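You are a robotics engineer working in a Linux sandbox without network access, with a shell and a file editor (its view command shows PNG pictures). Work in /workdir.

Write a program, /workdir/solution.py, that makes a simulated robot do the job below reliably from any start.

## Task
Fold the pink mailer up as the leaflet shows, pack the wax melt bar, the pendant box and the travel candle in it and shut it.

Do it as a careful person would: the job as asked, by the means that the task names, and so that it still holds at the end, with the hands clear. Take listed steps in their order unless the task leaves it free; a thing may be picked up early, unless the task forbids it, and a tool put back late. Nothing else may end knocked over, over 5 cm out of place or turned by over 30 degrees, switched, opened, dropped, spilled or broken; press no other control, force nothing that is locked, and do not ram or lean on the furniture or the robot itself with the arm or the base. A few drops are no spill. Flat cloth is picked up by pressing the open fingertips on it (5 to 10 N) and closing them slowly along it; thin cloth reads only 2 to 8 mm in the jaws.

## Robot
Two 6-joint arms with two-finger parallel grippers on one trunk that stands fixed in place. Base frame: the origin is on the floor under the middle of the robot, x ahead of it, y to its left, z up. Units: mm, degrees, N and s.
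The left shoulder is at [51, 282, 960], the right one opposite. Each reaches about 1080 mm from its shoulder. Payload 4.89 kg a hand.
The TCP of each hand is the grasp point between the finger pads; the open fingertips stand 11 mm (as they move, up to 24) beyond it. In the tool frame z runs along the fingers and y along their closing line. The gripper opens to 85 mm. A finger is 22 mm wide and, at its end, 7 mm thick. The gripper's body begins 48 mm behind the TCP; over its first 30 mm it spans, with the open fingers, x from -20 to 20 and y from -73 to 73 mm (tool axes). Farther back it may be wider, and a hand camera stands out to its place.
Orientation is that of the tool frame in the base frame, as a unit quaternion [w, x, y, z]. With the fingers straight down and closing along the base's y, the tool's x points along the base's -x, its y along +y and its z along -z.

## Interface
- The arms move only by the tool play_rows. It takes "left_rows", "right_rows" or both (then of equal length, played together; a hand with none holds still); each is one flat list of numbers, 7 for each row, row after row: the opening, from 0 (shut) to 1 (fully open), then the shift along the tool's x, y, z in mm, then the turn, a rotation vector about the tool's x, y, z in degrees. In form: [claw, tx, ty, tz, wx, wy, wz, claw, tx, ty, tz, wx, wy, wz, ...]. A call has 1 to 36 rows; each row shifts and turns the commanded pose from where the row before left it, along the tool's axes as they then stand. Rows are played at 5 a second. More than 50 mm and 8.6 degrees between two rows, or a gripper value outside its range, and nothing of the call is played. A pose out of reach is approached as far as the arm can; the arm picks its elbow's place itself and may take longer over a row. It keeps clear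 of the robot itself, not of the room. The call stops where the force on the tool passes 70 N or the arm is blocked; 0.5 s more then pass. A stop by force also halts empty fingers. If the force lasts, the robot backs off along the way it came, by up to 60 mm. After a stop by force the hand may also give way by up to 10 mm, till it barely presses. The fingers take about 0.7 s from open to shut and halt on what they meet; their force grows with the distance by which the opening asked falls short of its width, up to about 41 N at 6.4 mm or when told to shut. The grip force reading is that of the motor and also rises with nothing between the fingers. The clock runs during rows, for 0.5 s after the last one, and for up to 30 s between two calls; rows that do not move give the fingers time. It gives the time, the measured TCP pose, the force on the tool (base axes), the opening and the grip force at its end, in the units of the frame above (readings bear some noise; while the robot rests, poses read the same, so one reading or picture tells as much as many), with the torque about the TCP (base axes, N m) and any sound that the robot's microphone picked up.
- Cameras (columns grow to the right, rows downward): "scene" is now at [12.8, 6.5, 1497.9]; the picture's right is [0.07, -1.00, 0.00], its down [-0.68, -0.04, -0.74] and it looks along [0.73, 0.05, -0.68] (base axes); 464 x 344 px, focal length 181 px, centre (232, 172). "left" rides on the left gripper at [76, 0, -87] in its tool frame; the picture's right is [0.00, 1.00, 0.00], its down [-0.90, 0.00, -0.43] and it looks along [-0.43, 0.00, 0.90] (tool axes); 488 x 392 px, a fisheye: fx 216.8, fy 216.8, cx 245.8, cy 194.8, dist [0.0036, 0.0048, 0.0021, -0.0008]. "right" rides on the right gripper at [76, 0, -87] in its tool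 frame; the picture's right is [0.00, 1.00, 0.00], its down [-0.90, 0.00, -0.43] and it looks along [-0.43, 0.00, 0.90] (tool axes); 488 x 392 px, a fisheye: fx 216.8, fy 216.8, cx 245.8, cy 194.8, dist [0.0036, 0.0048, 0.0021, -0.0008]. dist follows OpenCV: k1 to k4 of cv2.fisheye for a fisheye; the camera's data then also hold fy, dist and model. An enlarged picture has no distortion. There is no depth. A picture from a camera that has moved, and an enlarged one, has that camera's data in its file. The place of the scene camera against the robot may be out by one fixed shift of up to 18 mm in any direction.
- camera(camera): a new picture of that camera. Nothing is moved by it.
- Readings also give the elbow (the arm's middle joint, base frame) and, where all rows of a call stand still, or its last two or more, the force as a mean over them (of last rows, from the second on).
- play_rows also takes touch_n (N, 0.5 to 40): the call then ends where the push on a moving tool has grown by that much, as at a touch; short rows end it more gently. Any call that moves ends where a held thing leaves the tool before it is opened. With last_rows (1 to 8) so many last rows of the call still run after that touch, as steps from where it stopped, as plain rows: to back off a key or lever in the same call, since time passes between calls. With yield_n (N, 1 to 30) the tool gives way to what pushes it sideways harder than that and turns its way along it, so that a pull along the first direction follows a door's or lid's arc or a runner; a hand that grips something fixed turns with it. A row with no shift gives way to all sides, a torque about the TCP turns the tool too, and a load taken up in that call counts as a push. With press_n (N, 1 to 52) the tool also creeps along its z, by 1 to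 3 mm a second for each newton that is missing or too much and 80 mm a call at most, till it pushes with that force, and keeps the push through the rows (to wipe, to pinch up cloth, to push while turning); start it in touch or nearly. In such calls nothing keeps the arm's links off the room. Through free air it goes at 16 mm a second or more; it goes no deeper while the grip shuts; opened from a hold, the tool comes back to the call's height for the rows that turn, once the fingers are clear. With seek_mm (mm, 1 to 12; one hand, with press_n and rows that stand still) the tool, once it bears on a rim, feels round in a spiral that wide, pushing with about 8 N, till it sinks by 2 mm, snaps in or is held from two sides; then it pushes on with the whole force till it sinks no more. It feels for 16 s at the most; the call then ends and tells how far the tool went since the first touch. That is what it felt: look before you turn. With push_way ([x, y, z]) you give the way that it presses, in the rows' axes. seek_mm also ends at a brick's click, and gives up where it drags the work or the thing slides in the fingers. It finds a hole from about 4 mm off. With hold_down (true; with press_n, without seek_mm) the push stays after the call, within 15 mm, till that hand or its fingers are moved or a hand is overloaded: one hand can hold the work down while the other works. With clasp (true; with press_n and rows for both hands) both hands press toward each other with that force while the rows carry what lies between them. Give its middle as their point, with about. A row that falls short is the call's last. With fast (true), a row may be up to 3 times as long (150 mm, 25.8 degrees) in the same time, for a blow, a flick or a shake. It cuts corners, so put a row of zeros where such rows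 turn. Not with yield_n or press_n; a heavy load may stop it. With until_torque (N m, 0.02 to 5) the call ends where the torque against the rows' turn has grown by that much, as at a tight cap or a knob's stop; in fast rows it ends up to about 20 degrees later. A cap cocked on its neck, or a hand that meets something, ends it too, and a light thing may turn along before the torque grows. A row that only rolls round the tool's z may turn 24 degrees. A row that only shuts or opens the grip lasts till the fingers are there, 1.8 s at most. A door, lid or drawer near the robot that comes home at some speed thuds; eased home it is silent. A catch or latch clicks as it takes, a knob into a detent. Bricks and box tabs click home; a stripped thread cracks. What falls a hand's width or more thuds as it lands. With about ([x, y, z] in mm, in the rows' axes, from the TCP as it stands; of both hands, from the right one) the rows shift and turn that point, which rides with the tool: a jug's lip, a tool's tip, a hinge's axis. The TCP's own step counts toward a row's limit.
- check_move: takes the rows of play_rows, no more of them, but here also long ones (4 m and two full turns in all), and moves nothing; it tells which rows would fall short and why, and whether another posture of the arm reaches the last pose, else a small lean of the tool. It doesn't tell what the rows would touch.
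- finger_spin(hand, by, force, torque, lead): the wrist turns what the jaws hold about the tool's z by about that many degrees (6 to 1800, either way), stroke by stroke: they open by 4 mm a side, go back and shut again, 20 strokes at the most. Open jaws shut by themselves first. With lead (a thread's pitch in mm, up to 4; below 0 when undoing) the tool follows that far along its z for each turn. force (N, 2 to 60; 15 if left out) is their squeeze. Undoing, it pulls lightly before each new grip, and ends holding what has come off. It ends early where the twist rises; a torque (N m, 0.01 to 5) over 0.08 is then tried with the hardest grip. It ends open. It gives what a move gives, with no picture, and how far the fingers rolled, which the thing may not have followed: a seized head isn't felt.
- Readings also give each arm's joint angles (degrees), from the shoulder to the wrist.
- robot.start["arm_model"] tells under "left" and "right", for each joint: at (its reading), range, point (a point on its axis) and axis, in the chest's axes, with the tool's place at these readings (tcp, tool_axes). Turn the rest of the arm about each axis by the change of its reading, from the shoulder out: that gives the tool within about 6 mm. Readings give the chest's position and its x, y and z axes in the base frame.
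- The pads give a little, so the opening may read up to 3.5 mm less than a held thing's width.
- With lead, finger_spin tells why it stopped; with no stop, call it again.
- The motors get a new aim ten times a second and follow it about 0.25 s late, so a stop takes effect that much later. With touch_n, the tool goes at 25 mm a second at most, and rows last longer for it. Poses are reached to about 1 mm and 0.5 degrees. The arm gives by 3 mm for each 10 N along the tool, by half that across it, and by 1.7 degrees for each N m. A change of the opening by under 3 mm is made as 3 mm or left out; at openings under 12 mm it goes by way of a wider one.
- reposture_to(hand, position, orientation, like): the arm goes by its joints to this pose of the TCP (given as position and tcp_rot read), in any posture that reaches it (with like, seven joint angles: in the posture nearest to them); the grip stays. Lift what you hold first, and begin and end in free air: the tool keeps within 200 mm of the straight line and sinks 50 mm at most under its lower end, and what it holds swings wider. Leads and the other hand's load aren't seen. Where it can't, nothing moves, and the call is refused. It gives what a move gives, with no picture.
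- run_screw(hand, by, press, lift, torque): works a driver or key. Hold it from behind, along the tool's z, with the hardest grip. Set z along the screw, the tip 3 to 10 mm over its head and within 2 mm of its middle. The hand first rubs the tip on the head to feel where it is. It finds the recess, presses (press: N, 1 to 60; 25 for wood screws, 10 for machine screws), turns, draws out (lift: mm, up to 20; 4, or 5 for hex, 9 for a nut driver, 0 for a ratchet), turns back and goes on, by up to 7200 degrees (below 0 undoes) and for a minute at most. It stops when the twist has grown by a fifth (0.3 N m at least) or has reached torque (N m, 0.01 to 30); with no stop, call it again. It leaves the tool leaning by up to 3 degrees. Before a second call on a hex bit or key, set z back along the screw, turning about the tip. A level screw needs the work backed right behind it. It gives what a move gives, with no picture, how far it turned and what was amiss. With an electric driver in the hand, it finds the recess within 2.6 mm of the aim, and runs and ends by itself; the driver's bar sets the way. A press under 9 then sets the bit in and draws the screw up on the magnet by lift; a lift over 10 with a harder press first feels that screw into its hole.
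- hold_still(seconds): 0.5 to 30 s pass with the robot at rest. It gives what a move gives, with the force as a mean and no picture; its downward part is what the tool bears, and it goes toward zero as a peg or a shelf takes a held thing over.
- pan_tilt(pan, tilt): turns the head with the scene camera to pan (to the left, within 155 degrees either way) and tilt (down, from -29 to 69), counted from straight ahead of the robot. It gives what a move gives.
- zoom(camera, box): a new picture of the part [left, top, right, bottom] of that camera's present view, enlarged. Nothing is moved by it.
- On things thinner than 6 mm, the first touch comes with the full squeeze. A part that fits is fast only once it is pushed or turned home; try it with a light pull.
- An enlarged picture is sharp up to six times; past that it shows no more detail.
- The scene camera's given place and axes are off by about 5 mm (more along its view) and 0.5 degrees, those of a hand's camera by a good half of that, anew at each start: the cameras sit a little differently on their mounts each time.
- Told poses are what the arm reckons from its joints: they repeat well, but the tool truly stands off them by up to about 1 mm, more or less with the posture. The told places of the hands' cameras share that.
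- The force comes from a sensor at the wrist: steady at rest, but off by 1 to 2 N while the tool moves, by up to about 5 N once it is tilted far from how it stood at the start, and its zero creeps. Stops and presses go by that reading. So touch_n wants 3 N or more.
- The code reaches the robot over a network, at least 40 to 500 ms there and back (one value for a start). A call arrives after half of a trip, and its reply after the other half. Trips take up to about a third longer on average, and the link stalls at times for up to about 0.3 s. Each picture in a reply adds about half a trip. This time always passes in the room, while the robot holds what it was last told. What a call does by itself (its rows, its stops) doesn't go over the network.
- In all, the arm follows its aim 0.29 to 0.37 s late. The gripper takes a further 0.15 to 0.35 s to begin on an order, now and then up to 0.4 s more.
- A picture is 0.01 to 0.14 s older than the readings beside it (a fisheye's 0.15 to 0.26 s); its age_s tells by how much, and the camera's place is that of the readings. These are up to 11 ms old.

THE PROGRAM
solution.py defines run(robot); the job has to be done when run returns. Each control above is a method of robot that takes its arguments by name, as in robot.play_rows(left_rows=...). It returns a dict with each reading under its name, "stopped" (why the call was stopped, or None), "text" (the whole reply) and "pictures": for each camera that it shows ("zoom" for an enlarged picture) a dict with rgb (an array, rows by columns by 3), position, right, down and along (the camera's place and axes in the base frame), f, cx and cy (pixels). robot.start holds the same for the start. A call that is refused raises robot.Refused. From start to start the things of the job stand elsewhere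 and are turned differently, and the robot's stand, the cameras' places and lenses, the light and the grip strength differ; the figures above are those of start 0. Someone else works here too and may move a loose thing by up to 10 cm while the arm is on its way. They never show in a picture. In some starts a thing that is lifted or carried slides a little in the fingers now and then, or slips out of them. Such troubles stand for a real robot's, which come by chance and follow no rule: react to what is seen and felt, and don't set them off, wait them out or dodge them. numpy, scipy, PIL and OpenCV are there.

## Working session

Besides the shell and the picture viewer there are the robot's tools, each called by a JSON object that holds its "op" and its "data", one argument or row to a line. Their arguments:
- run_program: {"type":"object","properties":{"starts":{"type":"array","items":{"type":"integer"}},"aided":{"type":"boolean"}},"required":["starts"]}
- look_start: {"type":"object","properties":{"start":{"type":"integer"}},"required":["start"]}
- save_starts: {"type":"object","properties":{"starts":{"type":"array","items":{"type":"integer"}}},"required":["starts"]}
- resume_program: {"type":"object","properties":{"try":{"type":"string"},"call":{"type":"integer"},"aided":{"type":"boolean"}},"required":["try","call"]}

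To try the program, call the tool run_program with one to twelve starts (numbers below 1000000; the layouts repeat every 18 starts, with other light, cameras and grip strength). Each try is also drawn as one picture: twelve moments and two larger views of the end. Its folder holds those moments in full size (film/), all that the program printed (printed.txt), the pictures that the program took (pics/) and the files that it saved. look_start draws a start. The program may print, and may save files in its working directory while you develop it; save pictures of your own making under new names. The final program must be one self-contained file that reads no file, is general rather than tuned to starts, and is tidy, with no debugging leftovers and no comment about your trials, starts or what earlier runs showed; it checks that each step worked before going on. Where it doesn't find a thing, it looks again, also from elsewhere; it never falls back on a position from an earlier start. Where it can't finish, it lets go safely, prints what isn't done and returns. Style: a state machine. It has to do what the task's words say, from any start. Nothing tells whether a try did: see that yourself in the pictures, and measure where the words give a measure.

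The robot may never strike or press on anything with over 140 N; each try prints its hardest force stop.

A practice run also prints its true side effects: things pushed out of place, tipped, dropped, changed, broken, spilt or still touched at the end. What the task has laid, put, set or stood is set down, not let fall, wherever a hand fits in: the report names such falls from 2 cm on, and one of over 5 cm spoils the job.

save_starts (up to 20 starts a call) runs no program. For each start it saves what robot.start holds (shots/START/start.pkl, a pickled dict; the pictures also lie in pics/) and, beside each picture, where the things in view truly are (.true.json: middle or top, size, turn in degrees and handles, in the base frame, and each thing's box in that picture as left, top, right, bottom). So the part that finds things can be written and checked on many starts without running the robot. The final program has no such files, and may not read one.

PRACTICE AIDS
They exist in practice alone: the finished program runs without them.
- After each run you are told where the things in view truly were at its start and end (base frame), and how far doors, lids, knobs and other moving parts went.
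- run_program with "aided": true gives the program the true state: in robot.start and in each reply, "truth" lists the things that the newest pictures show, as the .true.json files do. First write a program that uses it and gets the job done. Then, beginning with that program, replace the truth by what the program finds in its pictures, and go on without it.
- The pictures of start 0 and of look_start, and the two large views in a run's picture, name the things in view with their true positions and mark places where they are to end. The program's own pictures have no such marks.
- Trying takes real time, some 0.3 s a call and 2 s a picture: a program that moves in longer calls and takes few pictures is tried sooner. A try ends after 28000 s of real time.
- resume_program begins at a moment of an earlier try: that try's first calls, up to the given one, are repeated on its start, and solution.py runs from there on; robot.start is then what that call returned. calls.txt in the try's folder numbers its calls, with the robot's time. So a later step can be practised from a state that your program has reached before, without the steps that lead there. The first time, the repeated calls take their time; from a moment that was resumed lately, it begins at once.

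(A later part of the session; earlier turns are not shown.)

```bash
cd /workdir; cat src/e_job.py
```

```text
# ---------------------------------------------------------------------------------------------
# The job: each step gives True if it worked, False to be tried again, or a step to go back to
# ---------------------------------------------------------------------------------------------

RIGHT_SHOULDER = np.array([51.0, -282.0, 960.0])
FOLDING_BAND = (150.0, 270.0)  # the base's y, where both arms reach all folds
PACKING_Y = 170.0
TRAY_FLOOR = 4.0
HOVER = 90.0
ENTRY = -8.0  # the v at which the right hand passes the left one's body
CANDLE_BAY = 28.5  # half of the room left between the bar and the pendant box


FIND = "find the blank"


class Job:
    def __init__(self, robot):
        self.arms = {side: Arm(robot, side) for side in (LEFT, RIGHT)}
        self.left, self.right = self.arms[LEFT], self.arms[RIGHT]
        self.box = None  # the mailer's frame
        self.folds = {}
        self.calibrated = False
        self.edge_view = None  # shows the table's front edge
        self.goal = None  # where the blank is to lie for folding
        self.pinching = None  # the side whose hand pinches the front wall
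        self.lean = 0.0  # of the right hand, about its closing line, with what it carries
        self.placed = None  # where the thing last laid in lies

    # -- finding the blank and drawing it to the table's edge --

    def spot_blank(self, view, regions):
        """Before the cameras are calibrated, the blank may look higher or lower than it lies."""
        looks = mailer_looks({})
        frame, score = max((search(view, looks, CARD, region, 6.0, steps(-180, 175, 5))
                            for region in regions), key=lambda match: match[1])
        frame, share = align([view], frame, looks, 0 if self.calibrated else 30,
                             reaches=(12, 8, 5, 3, 2, 2))
        found = score > 0.35 and share > 0.55
        if found:
            self.box = frame
        return found

    def find_blank(self):
        heights = [self.goal.origin[2]] if self.goal else steps(600, 900, 20)
        regions = [(Frame([750, 100, height], 0), 300, 500) for height in heights]
        for arm, shift in ((self.left, (0, 0)), (self.right, (0, 0)), (self.left, (60, 120)),
                           (self.left, (40, -240)), (self.right, (100, -100))):
            if self.spot_blank(arm.look(BASE, arm.aim.shifted(*shift).opened(1)), regions):
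                return True
        return False

    def find_edge(self):
        """The camera stays over the table, so that it sees the top's edge and not the front."""
        for u, v in () if self.goal else ((-10, 0), (20, 130), (20, -130)):
            self.edge_view = self.left.look(Frame(self.box.origin, 0), tips_at(u, v, 260, DOWN, 1))
            if not self.spot_blank(self.edge_view, [(self.box, 200, 200)]):
                return FIND
            # The blank is drawn away from the tray, if sideways at all.
            if self.choose_goal(np.clip(self.box.origin[1] + 20, *FOLDING_BAND)):
                break
        return self.goal is not None

    def choose_goal(self, y):
        """The front wall is to overhang the table's edge."""
        edge, strength = find_table_edge(self.edge_view, self.box.origin[2])
        if strength > 0.25:
            self.goal = edge.shifted(62, y - edge.origin[1])
        return strength > 0.25

    def draw_blank(self, tolerance):
        """The open fingertips press on the blank and slide it, a little further for their give."""
        left = self.left
        for drawn in range(6):
            if not self.spot_blank(left.look(self.box, tips_at(15, 0, 200, DOWN, 1)), [(self.box, 200, 200)]):
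                return FIND
            if (drawn or self.calibrated) and self.box.near(self.goal, tolerance, tolerance / 2):
                return True
            left.move(self.box, tips_at(15, 0, 50, DOWN, 1), tips_at(15, 0, 25, DOWN, 1))
            if not left.lower(45, 4, pace=2):
                return FIND
            left.stay(3, press_n=10)
            height = left.tips(BASE)[2] - CARD
            self.box, self.goal = self.box.at_height(height), self.goal.at_height(height)
            beyond = Frame(self.goal.origin + np.clip(self.goal.origin - self.box.origin, -1.5, 1.5),
                           self.goal.yaw + np.clip(wrap(self.goal.yaw - self.box.yaw), -1.8, 1.8))
            left.move(beyond, left.here(self.box), pace=8, turn_pace=2, press_n=10)
            left.move(beyond, tips_at(15, 0, 25, DOWN, 1))
            self.box = self.goal
        return False

    def calibrate(self):
        """Views of the blank from all round tell how the hand cameras sit on their mounts."""
        box, views = self.box.at_height(self.goal.origin[2]), []
        for side, arm in self.arms.items():
            views += [arm.look(box, overhead(side, roll)) for roll in (90, 10, -70)]
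            arm.move(box, parked(side).shifted(v=side * 60))
        box, share = align(views, box, mailer_looks({}), 0, [self.left.mount, self.right.mount])
        self.calibrated = share > 0.6
        if not self.calibrated:
            self.left.mount[:] = self.right.mount[:] = 0
            return FIND
        self.box = box
        self.choose_goal(self.goal.origin[1])
        return True

    # -- folding --

    def inspect(self, side):
        """Look down on the mailer and bring its frame up to date."""
        view = self.arms[side].look(self.box, overhead(side))
        frame, share = align([view], self.box, mailer_looks(self.folds))
        if share > 0.4:
            self.box = frame
        return view

    def stands(self, view, name, low, high):
        """Measure a fold, and tell whether it is within these angles."""
        self.folds[name], _ = fold_angle(view, self.box, self.folds, name, steps(-20, 130, 2))
        return low <= self.folds[name] <= high

    def fold_back_wall(self):
        """Pressed on its overhang, the blank tips up so that the left finger gets under its far end."""
        left, right, box = self.left, self.right, self.box
        under = back_stroke(11)
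        left.move(box, under.shifted(v=90, z=110), under.shifted(v=70))
        right.move(box, tips_at(-170, -150, 200, tool_axes(30), 0.6), flat_hold(-140, 60), flat_hold(-108, 6))
        right.move(box, flat_hold(-108, -12), pace=1.5)
        left.move(box, under, pace=15)
        right.move(box, flat_hold(-108, 6), pace=2)
        right.move(box, flat_hold(-100, 25), flat_hold(-27, 30), pace=10)
        right.move(box, flat_hold(-27, 3), pace=3)
        right.hold_down(25)
        left.move(box, *map(back_stroke, steps(11, 170, 2)))
        left.wait(SETTING_TIME)
        left.move(box, *map(back_stroke, steps(168, 111, 3)))
        left.move(box, back_stroke(111).shifted(u=40), pace=5)
        left.move(box, back_stroke(111).shifted(50, 130, 30), parked(LEFT))
        right.move(box, flat_hold(-27, 18), pace=5)
        right.move(box, flat_hold(-177, 48).shifted(v=-20))
        self.folds = {"back": 95, "lid": LID_AT_REST, **both("back ear", -40)}
        if self.stands(self.inspect(LEFT), "back", 80, 115):
            return True
        if self.folds["back"] > 20:
            return False
        self.folds = {}
        return FIND

    def holds_card(self, arm):
        return 1.5 < arm.reading("finger_gap") < 5

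    def fold_front_wall(self):
        """The right hand turns the wall up, keeps it, and draws the side walls over the table's edge."""
        right, box = self.right, self.box
        self.left.move(box, parked(LEFT))
        flat = front_pinch(RIGHT, 0)
        right.move(box, flat.backed(70).opened(0.4))
        right.move(box, flat.opened(0.4), pace=12)
        right.grip(0)
        if not self.holds_card(right):
            right.grip(0.4)
            right.move(box, flat.backed(70).opened(0.4), pace=12)
            self.inspect(LEFT)
            return False
        self.pinching = RIGHT
        upright = front_pinch(RIGHT)
        right.move(box, *(front_pinch(RIGHT, angle) for angle in steps(0, 90, 3)), upright.shifted(z=4))
        right.lower(9, 4, pace=0.6)
        upright = upright.shifted(z=right.tips(box)[2] + 0.7 - upright.backed(-tip_reach(0)).point[2])
        right.move(box, upright, upright.shifted(u=-45), pace=5)
        self.box = box.shifted(u=-45)
        self.folds["front"] = 90
        self.inspect(LEFT)
        return self.holds_card(right)

    def take_over(self, side):
        """This side's hand pinches the front wall, and the other lets it go."""
        arm, pinch = self.arms[side], front_pinch(side)
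        arm.move(self.box, parked(side), pinch.backed(110).opened(0.3))
        arm.move(self.box, pinch.opened(0.3), pace=15)
        arm.grip(0)
        if not self.holds_card(arm):
            self.unpinch(side)
            self.inspect(side)
            return False
        self.unpinch(-side)
        self.pinching = side
        return True

    def unpinch(self, side):
        arm = self.arms[side]
        arm.grip(0.3)
        arm.move(BASE, arm.aim.backed(110), pace=15)
        arm.move(self.box, parked(side))

    def fold_front_ear(self, side):
        arm, box = self.arms[side], self.box
        first = front_ear_stroke(side, -20)
        arm.move(box, first.shifted(z=170), first.shifted(z=90))
        arm.move(box, first, pace=15)
        arm.move(box, *(front_ear_stroke(side, angle) for angle in steps(-20, 156, 5)))
        arm.wait(SETTING_TIME)
        arm.move(box, *(front_ear_stroke(side, angle) for angle in steps(156, 80, 7)))
        arm.move(box, front_ear_stroke(side, 80).shifted(v=side * 15, z=100), pace=12)
        self.folds["front ear", side] = 92
        return self.stands(self.inspect(side), ("front ear", side), 75, 125)

    def fold_back_ear(self, side):
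        arm, box = self.arms[side], self.box
        first = back_ear_stroke(side, -70)
        arm.move(box, parked(side), first.shifted(-20, side * 110, 90), first.backed(55))
        arm.move(box, first, pace=15)
        arm.move(box, *(back_ear_stroke(side, angle) for angle in steps(-70, 163, 5)))
        arm.wait(SETTING_TIME)
        arm.move(box, *(back_ear_stroke(side, angle, 14) for angle in steps(163, 80, 7.5)))
        arm.move(box, back_ear_stroke(side, 80, 14).shifted(v=side * 15, z=100), pace=12)
        self.folds.update({"back": 88, ("back ear", side): 94})
        return self.stands(self.inspect(side), ("back ear", side), 75, 125)

    def roll_side_wall(self, side):
        arm, box = self.arms[side], self.box
        # A push on the back ear's top sets the back wall square; else the ear jams under the roll.
        over_ear = tips_at(14, side * 87.5, 74, tool_axes(12))
        arm.move(box, over_ear.shifted(-20, side * 15, 110), over_ear.shifted(z=30), over_ear)
        arm.lower(16, 8, pace=1)
        arm.move(box, over_ear.shifted(z=10), pace=5)
        # Up from under the overhang, over the ears, and down inside.
        under = side_stroke(side, 0).shifted(z=-16)
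        arm.move(box, over_ear.shifted(-20, side * 60, 70), under.shifted(-10, side * 70, 120),
                 under.shifted(-10, side * 50))
        arm.move(box, under, pace=12)
        arm.move(box, *(side_stroke(side, total) for total in steps(0, 140, 4)),
                 *(side_stroke(side, 140, opening) for opening in steps(0, 0.6, 0.05)))
        arm.move(box, *(side_stroke(side, total, 0.6) for total in steps(140, 225, 2.5)))
        return True

    def lock_side_wall(self, side):
        """A hard squeeze brings the tabs over their slots, a push on the top clicks them home."""
        arm, box = self.arms[side], self.box
        clicks = arm.clicks
        arm.move(box, *(side_squeeze(side, gap) for gap in (47, 43, 39, 35, 31, 28, 28)), pace=10)
        arm.move(box, *(side_squeeze(side, gap) for gap in (22, 16, 0, 0, 0, 0, 0)))
        arm.grip(0)
        arm.grip(0.3)
        over_wall = tips_at(0, side * EAR_HINGE, RIM + 6, tool_axes(10))
        arm.move(box, over_wall.shifted(z=16).opened(0.3), pace=15)
        arm.move(box, over_wall.shifted(z=14), over_wall, pace=5)
        arm.stay(6, press_n=22)
        arm.move(box, over_wall.shifted(z=30), pace=15)
        if arm.clicks == clicks:
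            arm.move(box, side_squeeze(side, 51).shifted(z=75), side_squeeze(side, 51).shifted(z=60), pace=5)
            return False
        self.folds.update({(name, side): 90 for name in ("outer", "top", "inner")})
        self.inspect(side)
        return True

    # -- packing --

    def hold_rim(self, side):
        arm, pose = self.arms[side], rim_hold(side)
        arm.move(self.box, parked(side), pose.shifted(0, side * 15, 50), pose.shifted(z=12))
        arm.move(self.box, pose.shifted(z=3), pace=4)
        arm.hold_down(20)
        return abs(arm.tips(self.box)[2] - RIM) < 8

    def release_rim(self, side):
        arm, pose = self.arms[side], rim_hold(side)
        arm.move(self.box, pose.shifted(z=12), pace=4)
        arm.move(self.box, pose.shifted(-10, side * 50, 70), parked(side))

    def set_on_table(self):
        """The right hand slides the box fully onto the table, where the left holds it by its rim."""
        if self.pinching:
            held = self.right.here(self.box)
            self.box = self.goal.shifted(28, PACKING_Y - self.goal.origin[1])
            self.right.move(self.box, held, pace=8, turn_pace=1)
        self.inspect(LEFT)
        if not self.hold_rim(LEFT):
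            self.release_rim(LEFT)
            return False
        self.unpinch(RIGHT)
        self.pinching = None
        return True

    def find_item(self, item):
        table = self.box.shifted(100, -370, TRAY_FLOOR)
        for u, v in ((130, -340), (90, -250), (60, -470), (200, -350), (-20, -300)):
            view = self.right.look(self.box, tips_at(u, v, 230, DOWN, 1))
            place = spot(view, item, (table, 280, 280))
            if place:
                return place
        return None

    def plan_grasp(self, item, place):
        """A frame at the thing and the open hand's pose with a fingertip at its foot's height.

        The camera is on the robot's side, and the hand leans no more than the arm's reach needs."""
        away = place.origin - RIGHT_SHOULDER
        bearing = np.degrees(np.arctan2(away[1], away[0]))
        askew = 0 if item.length == item.width else wrap(place.yaw - bearing, 180)
        frame = Frame(place.origin, bearing + askew)
        further = 3 * turn(Z, -askew) @ X
        for lean in steps(0, 30, 1.5):
            around = touching(np.zeros(3), Z, tool_axes(lean, 180 - askew), (item.width + 24) / JAWS)
            if self.right.reaches(frame, around.backed(HOVER).shifted(*further), around.shifted(*further)):
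                break
        self.lean = lean * np.cos(np.radians(askew))
        return frame, around

    def take(self, item):
        right = self.right
        place = self.find_item(item)
        for _ in range(3):
            if place is None:
                return False
            frame, around = self.plan_grasp(item, place)
            place = spot(right.look(frame, around.backed(HOVER)), item, (frame, 130, 130))
            if place and np.linalg.norm(place.origin - frame.origin) < 15:
                break
        else:
            return False
        frame, around = self.plan_grasp(item, place)
        right.move(frame, around.backed(35), pace=20)
        if not right.move(frame, around.backed(5), pace=4, touch_n=6):
            right.lower(13, 3.5, pace=1.2)
            foot = frame.pose_to_local(right.measured()).point[2] - around.point[2]
            grasp = gripping(item, 0, 0, np.clip(foot, -TRAY_FLOOR - 2, 2), around.axes)
            right.move(frame, grasp.opened(around.opening))
            right.grip(grasp.opening)
            right.stay(2)
            right.carrying = right.holds(item.width)
        if right.carrying:
            right.move(BASE, right.aim.backed(34), pace=10)
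        if not right.carrying:
            right.grip(around.opening)
            right.move(frame, around.backed(HOVER))
        return right.carrying

    def offset_in_hand(self, item, pose):
        """How far the thing sits off the middle of the grip along the fingers' width."""
        foot = self.box.shifted(*pose.backed(-tip_reach(pose.opening)).point).shifted(z=-item.held_at)
        place = spot(self.right.look(self.box, pose), item, (foot, 30, 5))
        return foot.to_local(place.origin)[0] if place else 0.0

    def lay_in(self, item):
        """The knuckles fit between the side walls only near the middle, so things are set down there."""
        right, box = self.right, self.box
        axes = tool_axes(self.lean)
        start = right.here(box)
        beside = gripping(item, 0, -230, 36, axes)
        right.move(box, start.shifted(v=min(0, -250 - start.point[1])), beside, pace=30)
        if right.carrying:
            u = 3 - self.offset_in_hand(item, beside)
            entry, rest = gripping(item, u, ENTRY, CARD, axes), gripping(item, u, item.end * 16, CARD, axes)
            right.carrying = right.holds(item.width)
        if right.carrying:
            right.move(box, beside.shifted(v=30, z=52), entry.shifted(z=85), pace=25)
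        if right.carrying:
            if not right.move(box, entry.shifted(z=30), rest.shifted(z=24), rest.shifted(z=16), pace=5, touch_n=6):
                right.lower(22, 3.5)
            right.carrying = False
            right.grip((item.width + 8) / JAWS)
            self.leave_box()
        else:
            right.move(BASE, right.aim.shifted(z=100))
        return self.seen_in_box(item) is not None or f"take the {item.name}"

    def leave_box(self):
        right = self.right
        risen = right.here(self.box).shifted(z=22)
        centred = risen.shifted(v=ENTRY - risen.point[1])
        right.move(self.box, risen, centred, pace=10)
        right.move(self.box, centred.shifted(-10, 0, 70), centred.shifted(-10, -30, 130), pace=25)

    def seen_in_box(self, item):
        """Where the thing lies in the mailer's frame, if it is in there."""
        view = self.inspect(RIGHT)
        self.placed = spot(view, item, (self.box.shifted(z=CARD), 35, 70))
        return self.placed

    def push_aside(self, item):
        right, box = self.right, self.box
        u, v, _ = box.to_local(self.placed.origin)
        askew = np.radians(wrap(self.placed.yaw - box.yaw, 180))
        behind = tips_at(u, v - item.end * (item.width / 2 / np.cos(askew) + PAD + 5), 14.5, tool_axes(4))
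        entry = tips_at(u, ENTRY, 40, tool_axes(4))
        right.move(box, entry.shifted(-10, -30, 120), entry.shifted(-10, 0, 60), entry, behind.shifted(z=20), pace=25)
        right.move(box, behind, pace=4, touch_n=5)
        right.move(box, tips_at(u, item.end * (CANDLE_BAY - PAD), 14.5, tool_axes(4)), pace=3)
        right.move(box, right.here(box).shifted(v=-item.end * 4))
        self.leave_box()
        if self.seen_in_box(item) is None:
            return False
        return abs(item.end * box.to_local(self.placed.origin)[1] - CANDLE_BAY - item.width / 2) < 4

    # -- shutting --

    def fold_wing(self, side):
        arm, box = self.arms[side], self.box
        first = wing_stroke(side, -25)
        arm.move(box, parked(side), first.shifted(-50, side * 90, 60), first.shifted(0, side * 60, 40))
        arm.move(box, first, pace=15)
        arm.move(box, *(wing_stroke(side, angle) for angle in steps(-25, 160, 5)))
        arm.wait(SETTING_TIME)
        arm.move(box, *(wing_stroke(side, angle) for angle in steps(160, 75, 7.5)))
        arm.move(box, wing_stroke(side, 75).shifted(-10, side * 50, 40), pace=15)
        self.folds["wing", side] = 93
        return self.stands(self.inspect(side), ("wing", side), 60, 125)

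    def change_rim_hand(self):
        if not self.hold_rim(RIGHT):
            self.release_rim(RIGHT)
            return False
        self.release_rim(LEFT)
        return True

    def fold_tuck(self):
        left, box = self.left, self.box
        first = tuck_pinch(0).opened(0.6)
        left.move(box, parked(LEFT).shifted(z=60), first.backed(55).shifted(-40, 80), first.backed(55))
        left.move(box, first, pace=15)
        left.grip(0)
        pinched = self.holds_card(left)
        if pinched:
            left.move(box, *map(tuck_pinch, steps(0, 118, 5)))
            left.wait(SETTING_TIME)
            left.move(box, *map(tuck_pinch, steps(118, 68, 5)))
            self.folds["tuck"] = 66
        left.grip(0.5)
        left.move(BASE, left.aim.backed(50), pace=15)
        return pinched

    def shut_lid(self):
        left, box = self.left, self.box
        first = lid_stroke(LID_AT_REST)
        left.move(box, first.shifted(-20, 0, 45), first.shifted(z=15))
        left.move(box, *map(lid_stroke, steps(LID_AT_REST, 63, 2)), *map(lid_stroke, steps(64, 98, 1.5)))
        left.wait(SETTING_TIME)
        left.move(box, lid_stroke(93).shifted(z=15), pace=3)
        left.move(box, lid_stroke(93).shifted(z=120), pace=15)
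        self.folds.update({"back": 90, "lid": 90, "tuck": 90})
        self.inspect(LEFT)
        return True

    def clear_hands(self):
        self.release_rim(RIGHT)
        self.right.move(self.box, parked(RIGHT))
        self.left.wait(3)
        self.inspect(LEFT)
        self.left.look(self.box, tips_at(0, 230, 120, tool_axes(55, 90, 90)))
        return True

    def let_go(self):
        """Set down what is carried, open the hands and draw them back."""
        for arm in self.arms.values():
            with suppress(Blocked, arm.robot.Refused):
                if arm.carrying:
                    arm.lower(120, 4, pace=4)
                arm.carrying = False
                arm.grip(min(1.0, arm.measured().opening + 0.2))
                arm.move(BASE, arm.aim.backed(90), pace=10)


# ---------------------------------------------------------------------------------------------
# The state machine
# ---------------------------------------------------------------------------------------------

def state(name, action, *arguments):
    return State(name, action, arguments)


def side_wall_states(side):
    return [state(f"roll the {NAMES[side]} side wall over", Job.roll_side_wall, side),
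            state(f"lock the {NAMES[side]} side wall", Job.lock_side_wall, side)]


def item_states(item):
    states = [state(f"take the {item.name}", Job.take, item),
              state(f"lay the {item.name} in", Job.lay_in, item)]
    return states + [state(f"push the {item.name} aside", Job.push_aside, item)] * bool(item.end)


State = namedtuple("State", "name action arguments")
STATES = [
    state(FIND, Job.find_blank),
    state("find the table's edge", Job.find_edge),
    state("draw the blank near", Job.draw_blank, 25),
    state("calibrate the cameras", Job.calibrate),
    state("draw the blank to the table's edge", Job.draw_blank, 3.5),
    state("fold the back wall", Job.fold_back_wall),
    state("fold the front wall", Job.fold_front_wall),
    state("fold the left back ear", Job.fold_back_ear, LEFT),
    state("fold the left front ear", Job.fold_front_ear, LEFT),
    state("pass the front wall to the left hand", Job.take_over, LEFT),
    state("fold the right back ear", Job.fold_back_ear, RIGHT),
    state("fold the right front ear", Job.fold_front_ear, RIGHT),
    *side_wall_states(RIGHT),
    state("pass the front wall to the right hand", Job.take_over, RIGHT),
    *side_wall_states(LEFT),
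    state("set the box on the table", Job.set_on_table),
    *(each for item in ITEMS for each in item_states(item)),
    state("fold the right wing", Job.fold_wing, RIGHT),
    state("pass the rim to the right hand", Job.change_rim_hand),
    state("fold the left wing", Job.fold_wing, LEFT),
    state("fold the tuck flap", Job.fold_tuck),
    state("shut the lid", Job.shut_lid),
    state("clear the hands", Job.clear_hands),
]
TRIES = 4


def run(robot):
    job = Job(robot)
    names = [name for name, *_ in STATES]
    failures = Counter()
    index = 0
    while index < len(STATES):
        name, action, arguments = STATES[index]
        try:
            outcome = action(job, *arguments)
        except (Blocked, robot.Refused) as trouble:
            print(f"Could not {name}: {trouble}")
            break
        if outcome and not isinstance(outcome, str):
            index += 1
            continue
        failures[name] += 1
        print(f"Did not manage to {name} (try {failures[name]}).")
        if failures[name] >= TRIES:
            break
        index = names.index(outcome or name)
    if index < len(STATES):
        job.let_go()
        print("Not done: " + "; ".join(names[index:]) + ".")
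    else:
        print("The mailer is folded, packed and shut.")
```

```bash
cd /workdir; cat dev/shim.py; cat dev/vv.py; cat dev/s.sh; ls runs | tail -20
```

```text
# ======== dev shim ========
import pickle, time, json
np.set_printoptions(precision=1, suppress=True, linewidth=200)
OPT = {}
SH = {'left front ear':'LFE','right front ear':'RFE','left back ear':'LBE','right back ear':'RBE','front wall':'F','back wall':'B','left outer wall':'LO','right outer wall':'RO','left wall top':'LT','right wall top':'RT','left inner wall':'LI','right inner wall':'RI','lid':'lid','left lid wing':'LW','right lid wing':'RW','tuck flap':'T'}
class Spy:
    def __init__(s, robot):
        s.robot = robot; s.start = robot.start; s.Refused = robot.Refused; s.n = 0; s.T = {}; s.now = {}; s.job = None; s.state = ''; s.log = open('log.txt', 'w'); s.clock = 0; s.note(robot.start)
    def note(s, r):
        s.now = {t['name'].replace('pink mailer ', ''): t for t in r.get('truth', [])}; s.T.update(s.now); s.clock = r.get('clock', s.clock)
    def angles(s): return ' '.join(f"{v}={s.T[k]['now']:.0f}{'' if k in s.now else '?'}" for k, v in SH.items() if k in s.T and abs(s.T[k]['now']) > 1.5)
    def box(s):
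        m = s.T.get('pink mailer')
        return Frame([*m['centre'][:2], 740], m['yaw'] + 90) if m else None
    def boxerr(s):
        b = s.box()
        if b is None or s.job.box is None: return ''
        m = s.T['pink mailer']
        return f"box {b.origin[:2]} {b.yaw:.0f} z{m['centre'][2]:.0f} t{m['tilt']} err {b.to_local(s.job.box.origin)} {wrap(s.job.box.yaw - b.yaw):.1f}"
    def items(s):
        b = s.box()
        return ' '.join(f"{i.name.split()[1]}{b.to_local(s.T[i.name]['centre']).round()}{wrap(s.T[i.name]['yaw'] - b.yaw, 180):.0f}t{s.T[i.name]['tilt']}" for i in ITEMS if i.name in s.T and b)
    def __getattr__(s, name):
        def call(**kw):
            t0 = time.time(); r = getattr(s.robot, name)(**kw); s.n += 1; s.note(r)
            extra = [l for l in r.get('text', '').split('\n') if l.strip() and not l.startswith(('left_', 'right_', 'clock', 'chest', 'head', 'taken', 'truth', 'left joints', 'right joints')) and 'of its own' not in l]
            h = 'left' if 'left_rows' in kw else 'right' if 'right_rows' in kw else None; d = ''
            if name == 'play_rows':
                a = s.job.arms[LEFT if h == 'left' else RIGHT]; old = a.reply; a.reply = r
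                d = f"{h[0]} {len(kw[h + '_rows']) // 7}r tips{a.tips(s.job.box or BASE)} F{a.reading('contact_force')} gap {a.reading('finger_gap'):.1f} grip {a.reading('grip_force'):.0f} " + ' '.join(f'{k}={v}' for k, v in kw.items() if k.endswith('_n')); a.reply = old
            if name == 'camera':
                p = dict(r['pictures'][kw['camera']]); p['rgb'] = cv2.imencode('.png', p['rgb'])[1]; j = s.job
                pickle.dump(dict(pic=p, cam=kw['camera'], state=s.state, T=s.T, seen=list(s.now), box=j.box and (j.box.origin, j.box.yaw), folds=j.folds, mounts=[j.left.mount, j.right.mount], aims=[tuple(j.left.aim), tuple(j.right.aim)]), open(f'v{s.n:03d}.pkl', 'wb'))
            packing = any(i.name in s.state for i in ITEMS)
            if name == 'check_move' and 'short' in r['text']: return r
            print(f"  {s.n} {s.clock:.0f}s {name} {d} | {s.items() if packing else s.angles()}", *(l[:200] for l in extra), file=s.log, flush=True)
            return r
        return call
_run, _init, _play, _align, _search, _fa, _fe = run, Job.__init__, Arm.play, align, search, fold_angle, find_table_edge
def run(robot):
    global STATES, align, search, fold_angle, find_table_edge
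    spy = Spy(robot); t0 = time.time()
    def init(job, r):
        _init(job, r); spy.job = job
        if 'resume' in OPT:
            d = pickle.load(open(OPT['resume'], 'rb')); spy.n = d['n']
            for k, v in d['frames'].items(): setattr(job, k, Frame(*v))
            for k, v in d['plain'].items(): setattr(job, k, v)
            for a, (aim, mount, carrying) in zip((job.left, job.right), d['arms']): a.aim = Pose(*aim); a.mount[:] = mount; a.carrying = carrying
        if 'setup' in OPT: OPT['setup'](job)
    def play(arm, poses, options):
        stop = _play(arm, poses, options); d = arm.measured().point - poses[-1].point
        if not stop and 'press_n' not in options and np.linalg.norm(d) > 4 and np.linalg.norm(arm.reading('contact_force')) < 8: print('   SHORT', d, file=spy.log)
        return stop
    def align(views, frame, looks, *a, **k):
        f, sh = _align(views, frame, looks, *a, **k); print(f'   align {f.origin} {f.yaw:.1f} moved {f.origin - frame.origin} share {sh:.2f}', file=spy.log); return f, sh
    def search(*a):
        f, sc = _search(*a)
        if spy.state != 'find the blank': print(f'   search {f.origin} {f.yaw:.0f} score {sc:.2f}', file=spy.log)
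        return f, sc
    def fold_angle(*a):
        r = _fa(*a); print(f'   fold {a[3]} {r[0]:.0f} score {r[1]:.2f}', file=spy.log); return r
    def find_table_edge(*a):
        r = _fe(*a); print(f'   edge {r[0].origin} {r[0].yaw:.2f} strength {r[1]:.2f}', file=spy.log); return r
    Job.__init__ = init; Arm.play = play
    def wrapped(state):
        def action(job, *a):
            spy.state = state.name; print(f'== {state.name} (after call {spy.n})', file=spy.log)
            pickle.dump(dict(n=spy.n, frames={k: (v.origin, v.yaw) for k, v in vars(job).items() if isinstance(v, Frame)}, plain={k: v for k, v in vars(job).items() if isinstance(v, (int, float, str, list, type(None))) or k == 'folds'}, arms=[(tuple(x.aim), x.mount, x.carrying) for x in (job.left, job.right)]), open(f's{spy.n:03d}.pkl', 'wb'))
            ok = state.action(job, *a); packing = any(i.name in state.name for i in ITEMS)
            print(f"=> {state.name}: {ok} {spy.clock:.0f}s real {time.time() - t0:.0f} {spy.items() if packing else spy.angles()} {spy.boxerr()}", file=spy.log, flush=True)
            return ok
        return state._replace(action=action)
    names = [s.name for s in STATES]
    STATES = [wrapped(s) for s in STATES[names.index(OPT.get('first', names[0])):names.index(OPT.get('last', names[-1])) + 1] if not any(w in s.name for w in OPT.get('skip', ()))]
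    _run(spy)
    print(spy.angles(), spy.items(), file=spy.log); spy.log.close()
import sys,pickle,cv2,numpy as np,glob
sys.path.insert(0,'/workdir')
exec(open('/workdir/src/a_geometry.py').read()+open('/workdir/src/b_vision.py').read()+open('/workdir/src/c_items.py').read()+open('/workdir/src/d_arm.py').read()+open('/workdir/src/e_job.py').read())
np.set_printoptions(precision=1,suppress=True,linewidth=200)
SH = {'left front ear':('front ear',1),'right front ear':('front ear',-1),'left back ear':('back ear',1),'right back ear':('back ear',-1),'front wall':'front','back wall':'back','left outer wall':('outer',1),'right outer wall':('outer',-1),'left wall top':('top',1),'right wall top':('top',-1),'left inner wall':('inner',1),'right inner wall':('inner',-1),'lid':'lid','left lid wing':('wing',1),'right lid wing':('wing',-1),'tuck flap':'tuck'}
def load(p):
    d=pickle.load(open(p,'rb')); pic=dict(d['pic']); pic['rgb']=cv2.imdecode(pic['rgb'],1); d['raw']=pic['rgb']
    d['view']=View(pic,np.array(d['mounts'][d['cam']=='right'])); d['frame']=Frame(*d['box']) if d['box'] else None
    m=d['T'].get('pink mailer'); d['true']=Frame([*m['centre'][:2],740],m['yaw']+90) if m else None
    d['tfolds']={v:d['T'][k]['now'] for k,v in SH.items() if k in d['T']}; d['path']=p
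    return d
def canvas(d,sc=2): return cv2.resize(d['raw'][...,::-1],None,fx=sc,fy=sc,interpolation=cv2.INTER_CUBIC).copy()
def dots(im,px,col,sc=2):
    for x,y in px*sc:
        if 0<=x<im.shape[1] and 0<=y<im.shape[0]: im[int(y),int(x)]=col
def grid(ims,cols,path='/workdir/view/a.png'):
    H=max(i.shape[0] for i in ims); W=max(i.shape[1] for i in ims); rows=(len(ims)+cols-1)//cols
    out=np.zeros((rows*H,cols*W,3),np.uint8)
    for k,i in enumerate(ims): out[k//cols*H:k//cols*H+i.shape[0],k%cols*W:k%cols*W+i.shape[1]]=i
    cv2.imwrite(path,out)
def label(im,t): cv2.putText(im,t,(4,16),0,0.5,(0,255,0),1); return im
#!/bin/bash
# s.sh RUN 'state regex' : compact log of one state
sed -n "/^== $2/,/^=> $2/p" /workdir/runs/$1/log.txt | sed -E 's/play_rows //; s/ +/ /g; s/\[ /[/g; s/the commanded pose now.*//; s/the force on the tool changed by as much as was asked/touch/' | cut -c1-${3:-170}
029_start0
030_start0
031_start0
032_start0
033_start0
034_start0
035_start0
036_start0
037_start0
038_start0
039_start10
039_start3
039_start5
039_start8
040_start10
040_start11
040_start13
040_start16
040_start17
040_start5
```

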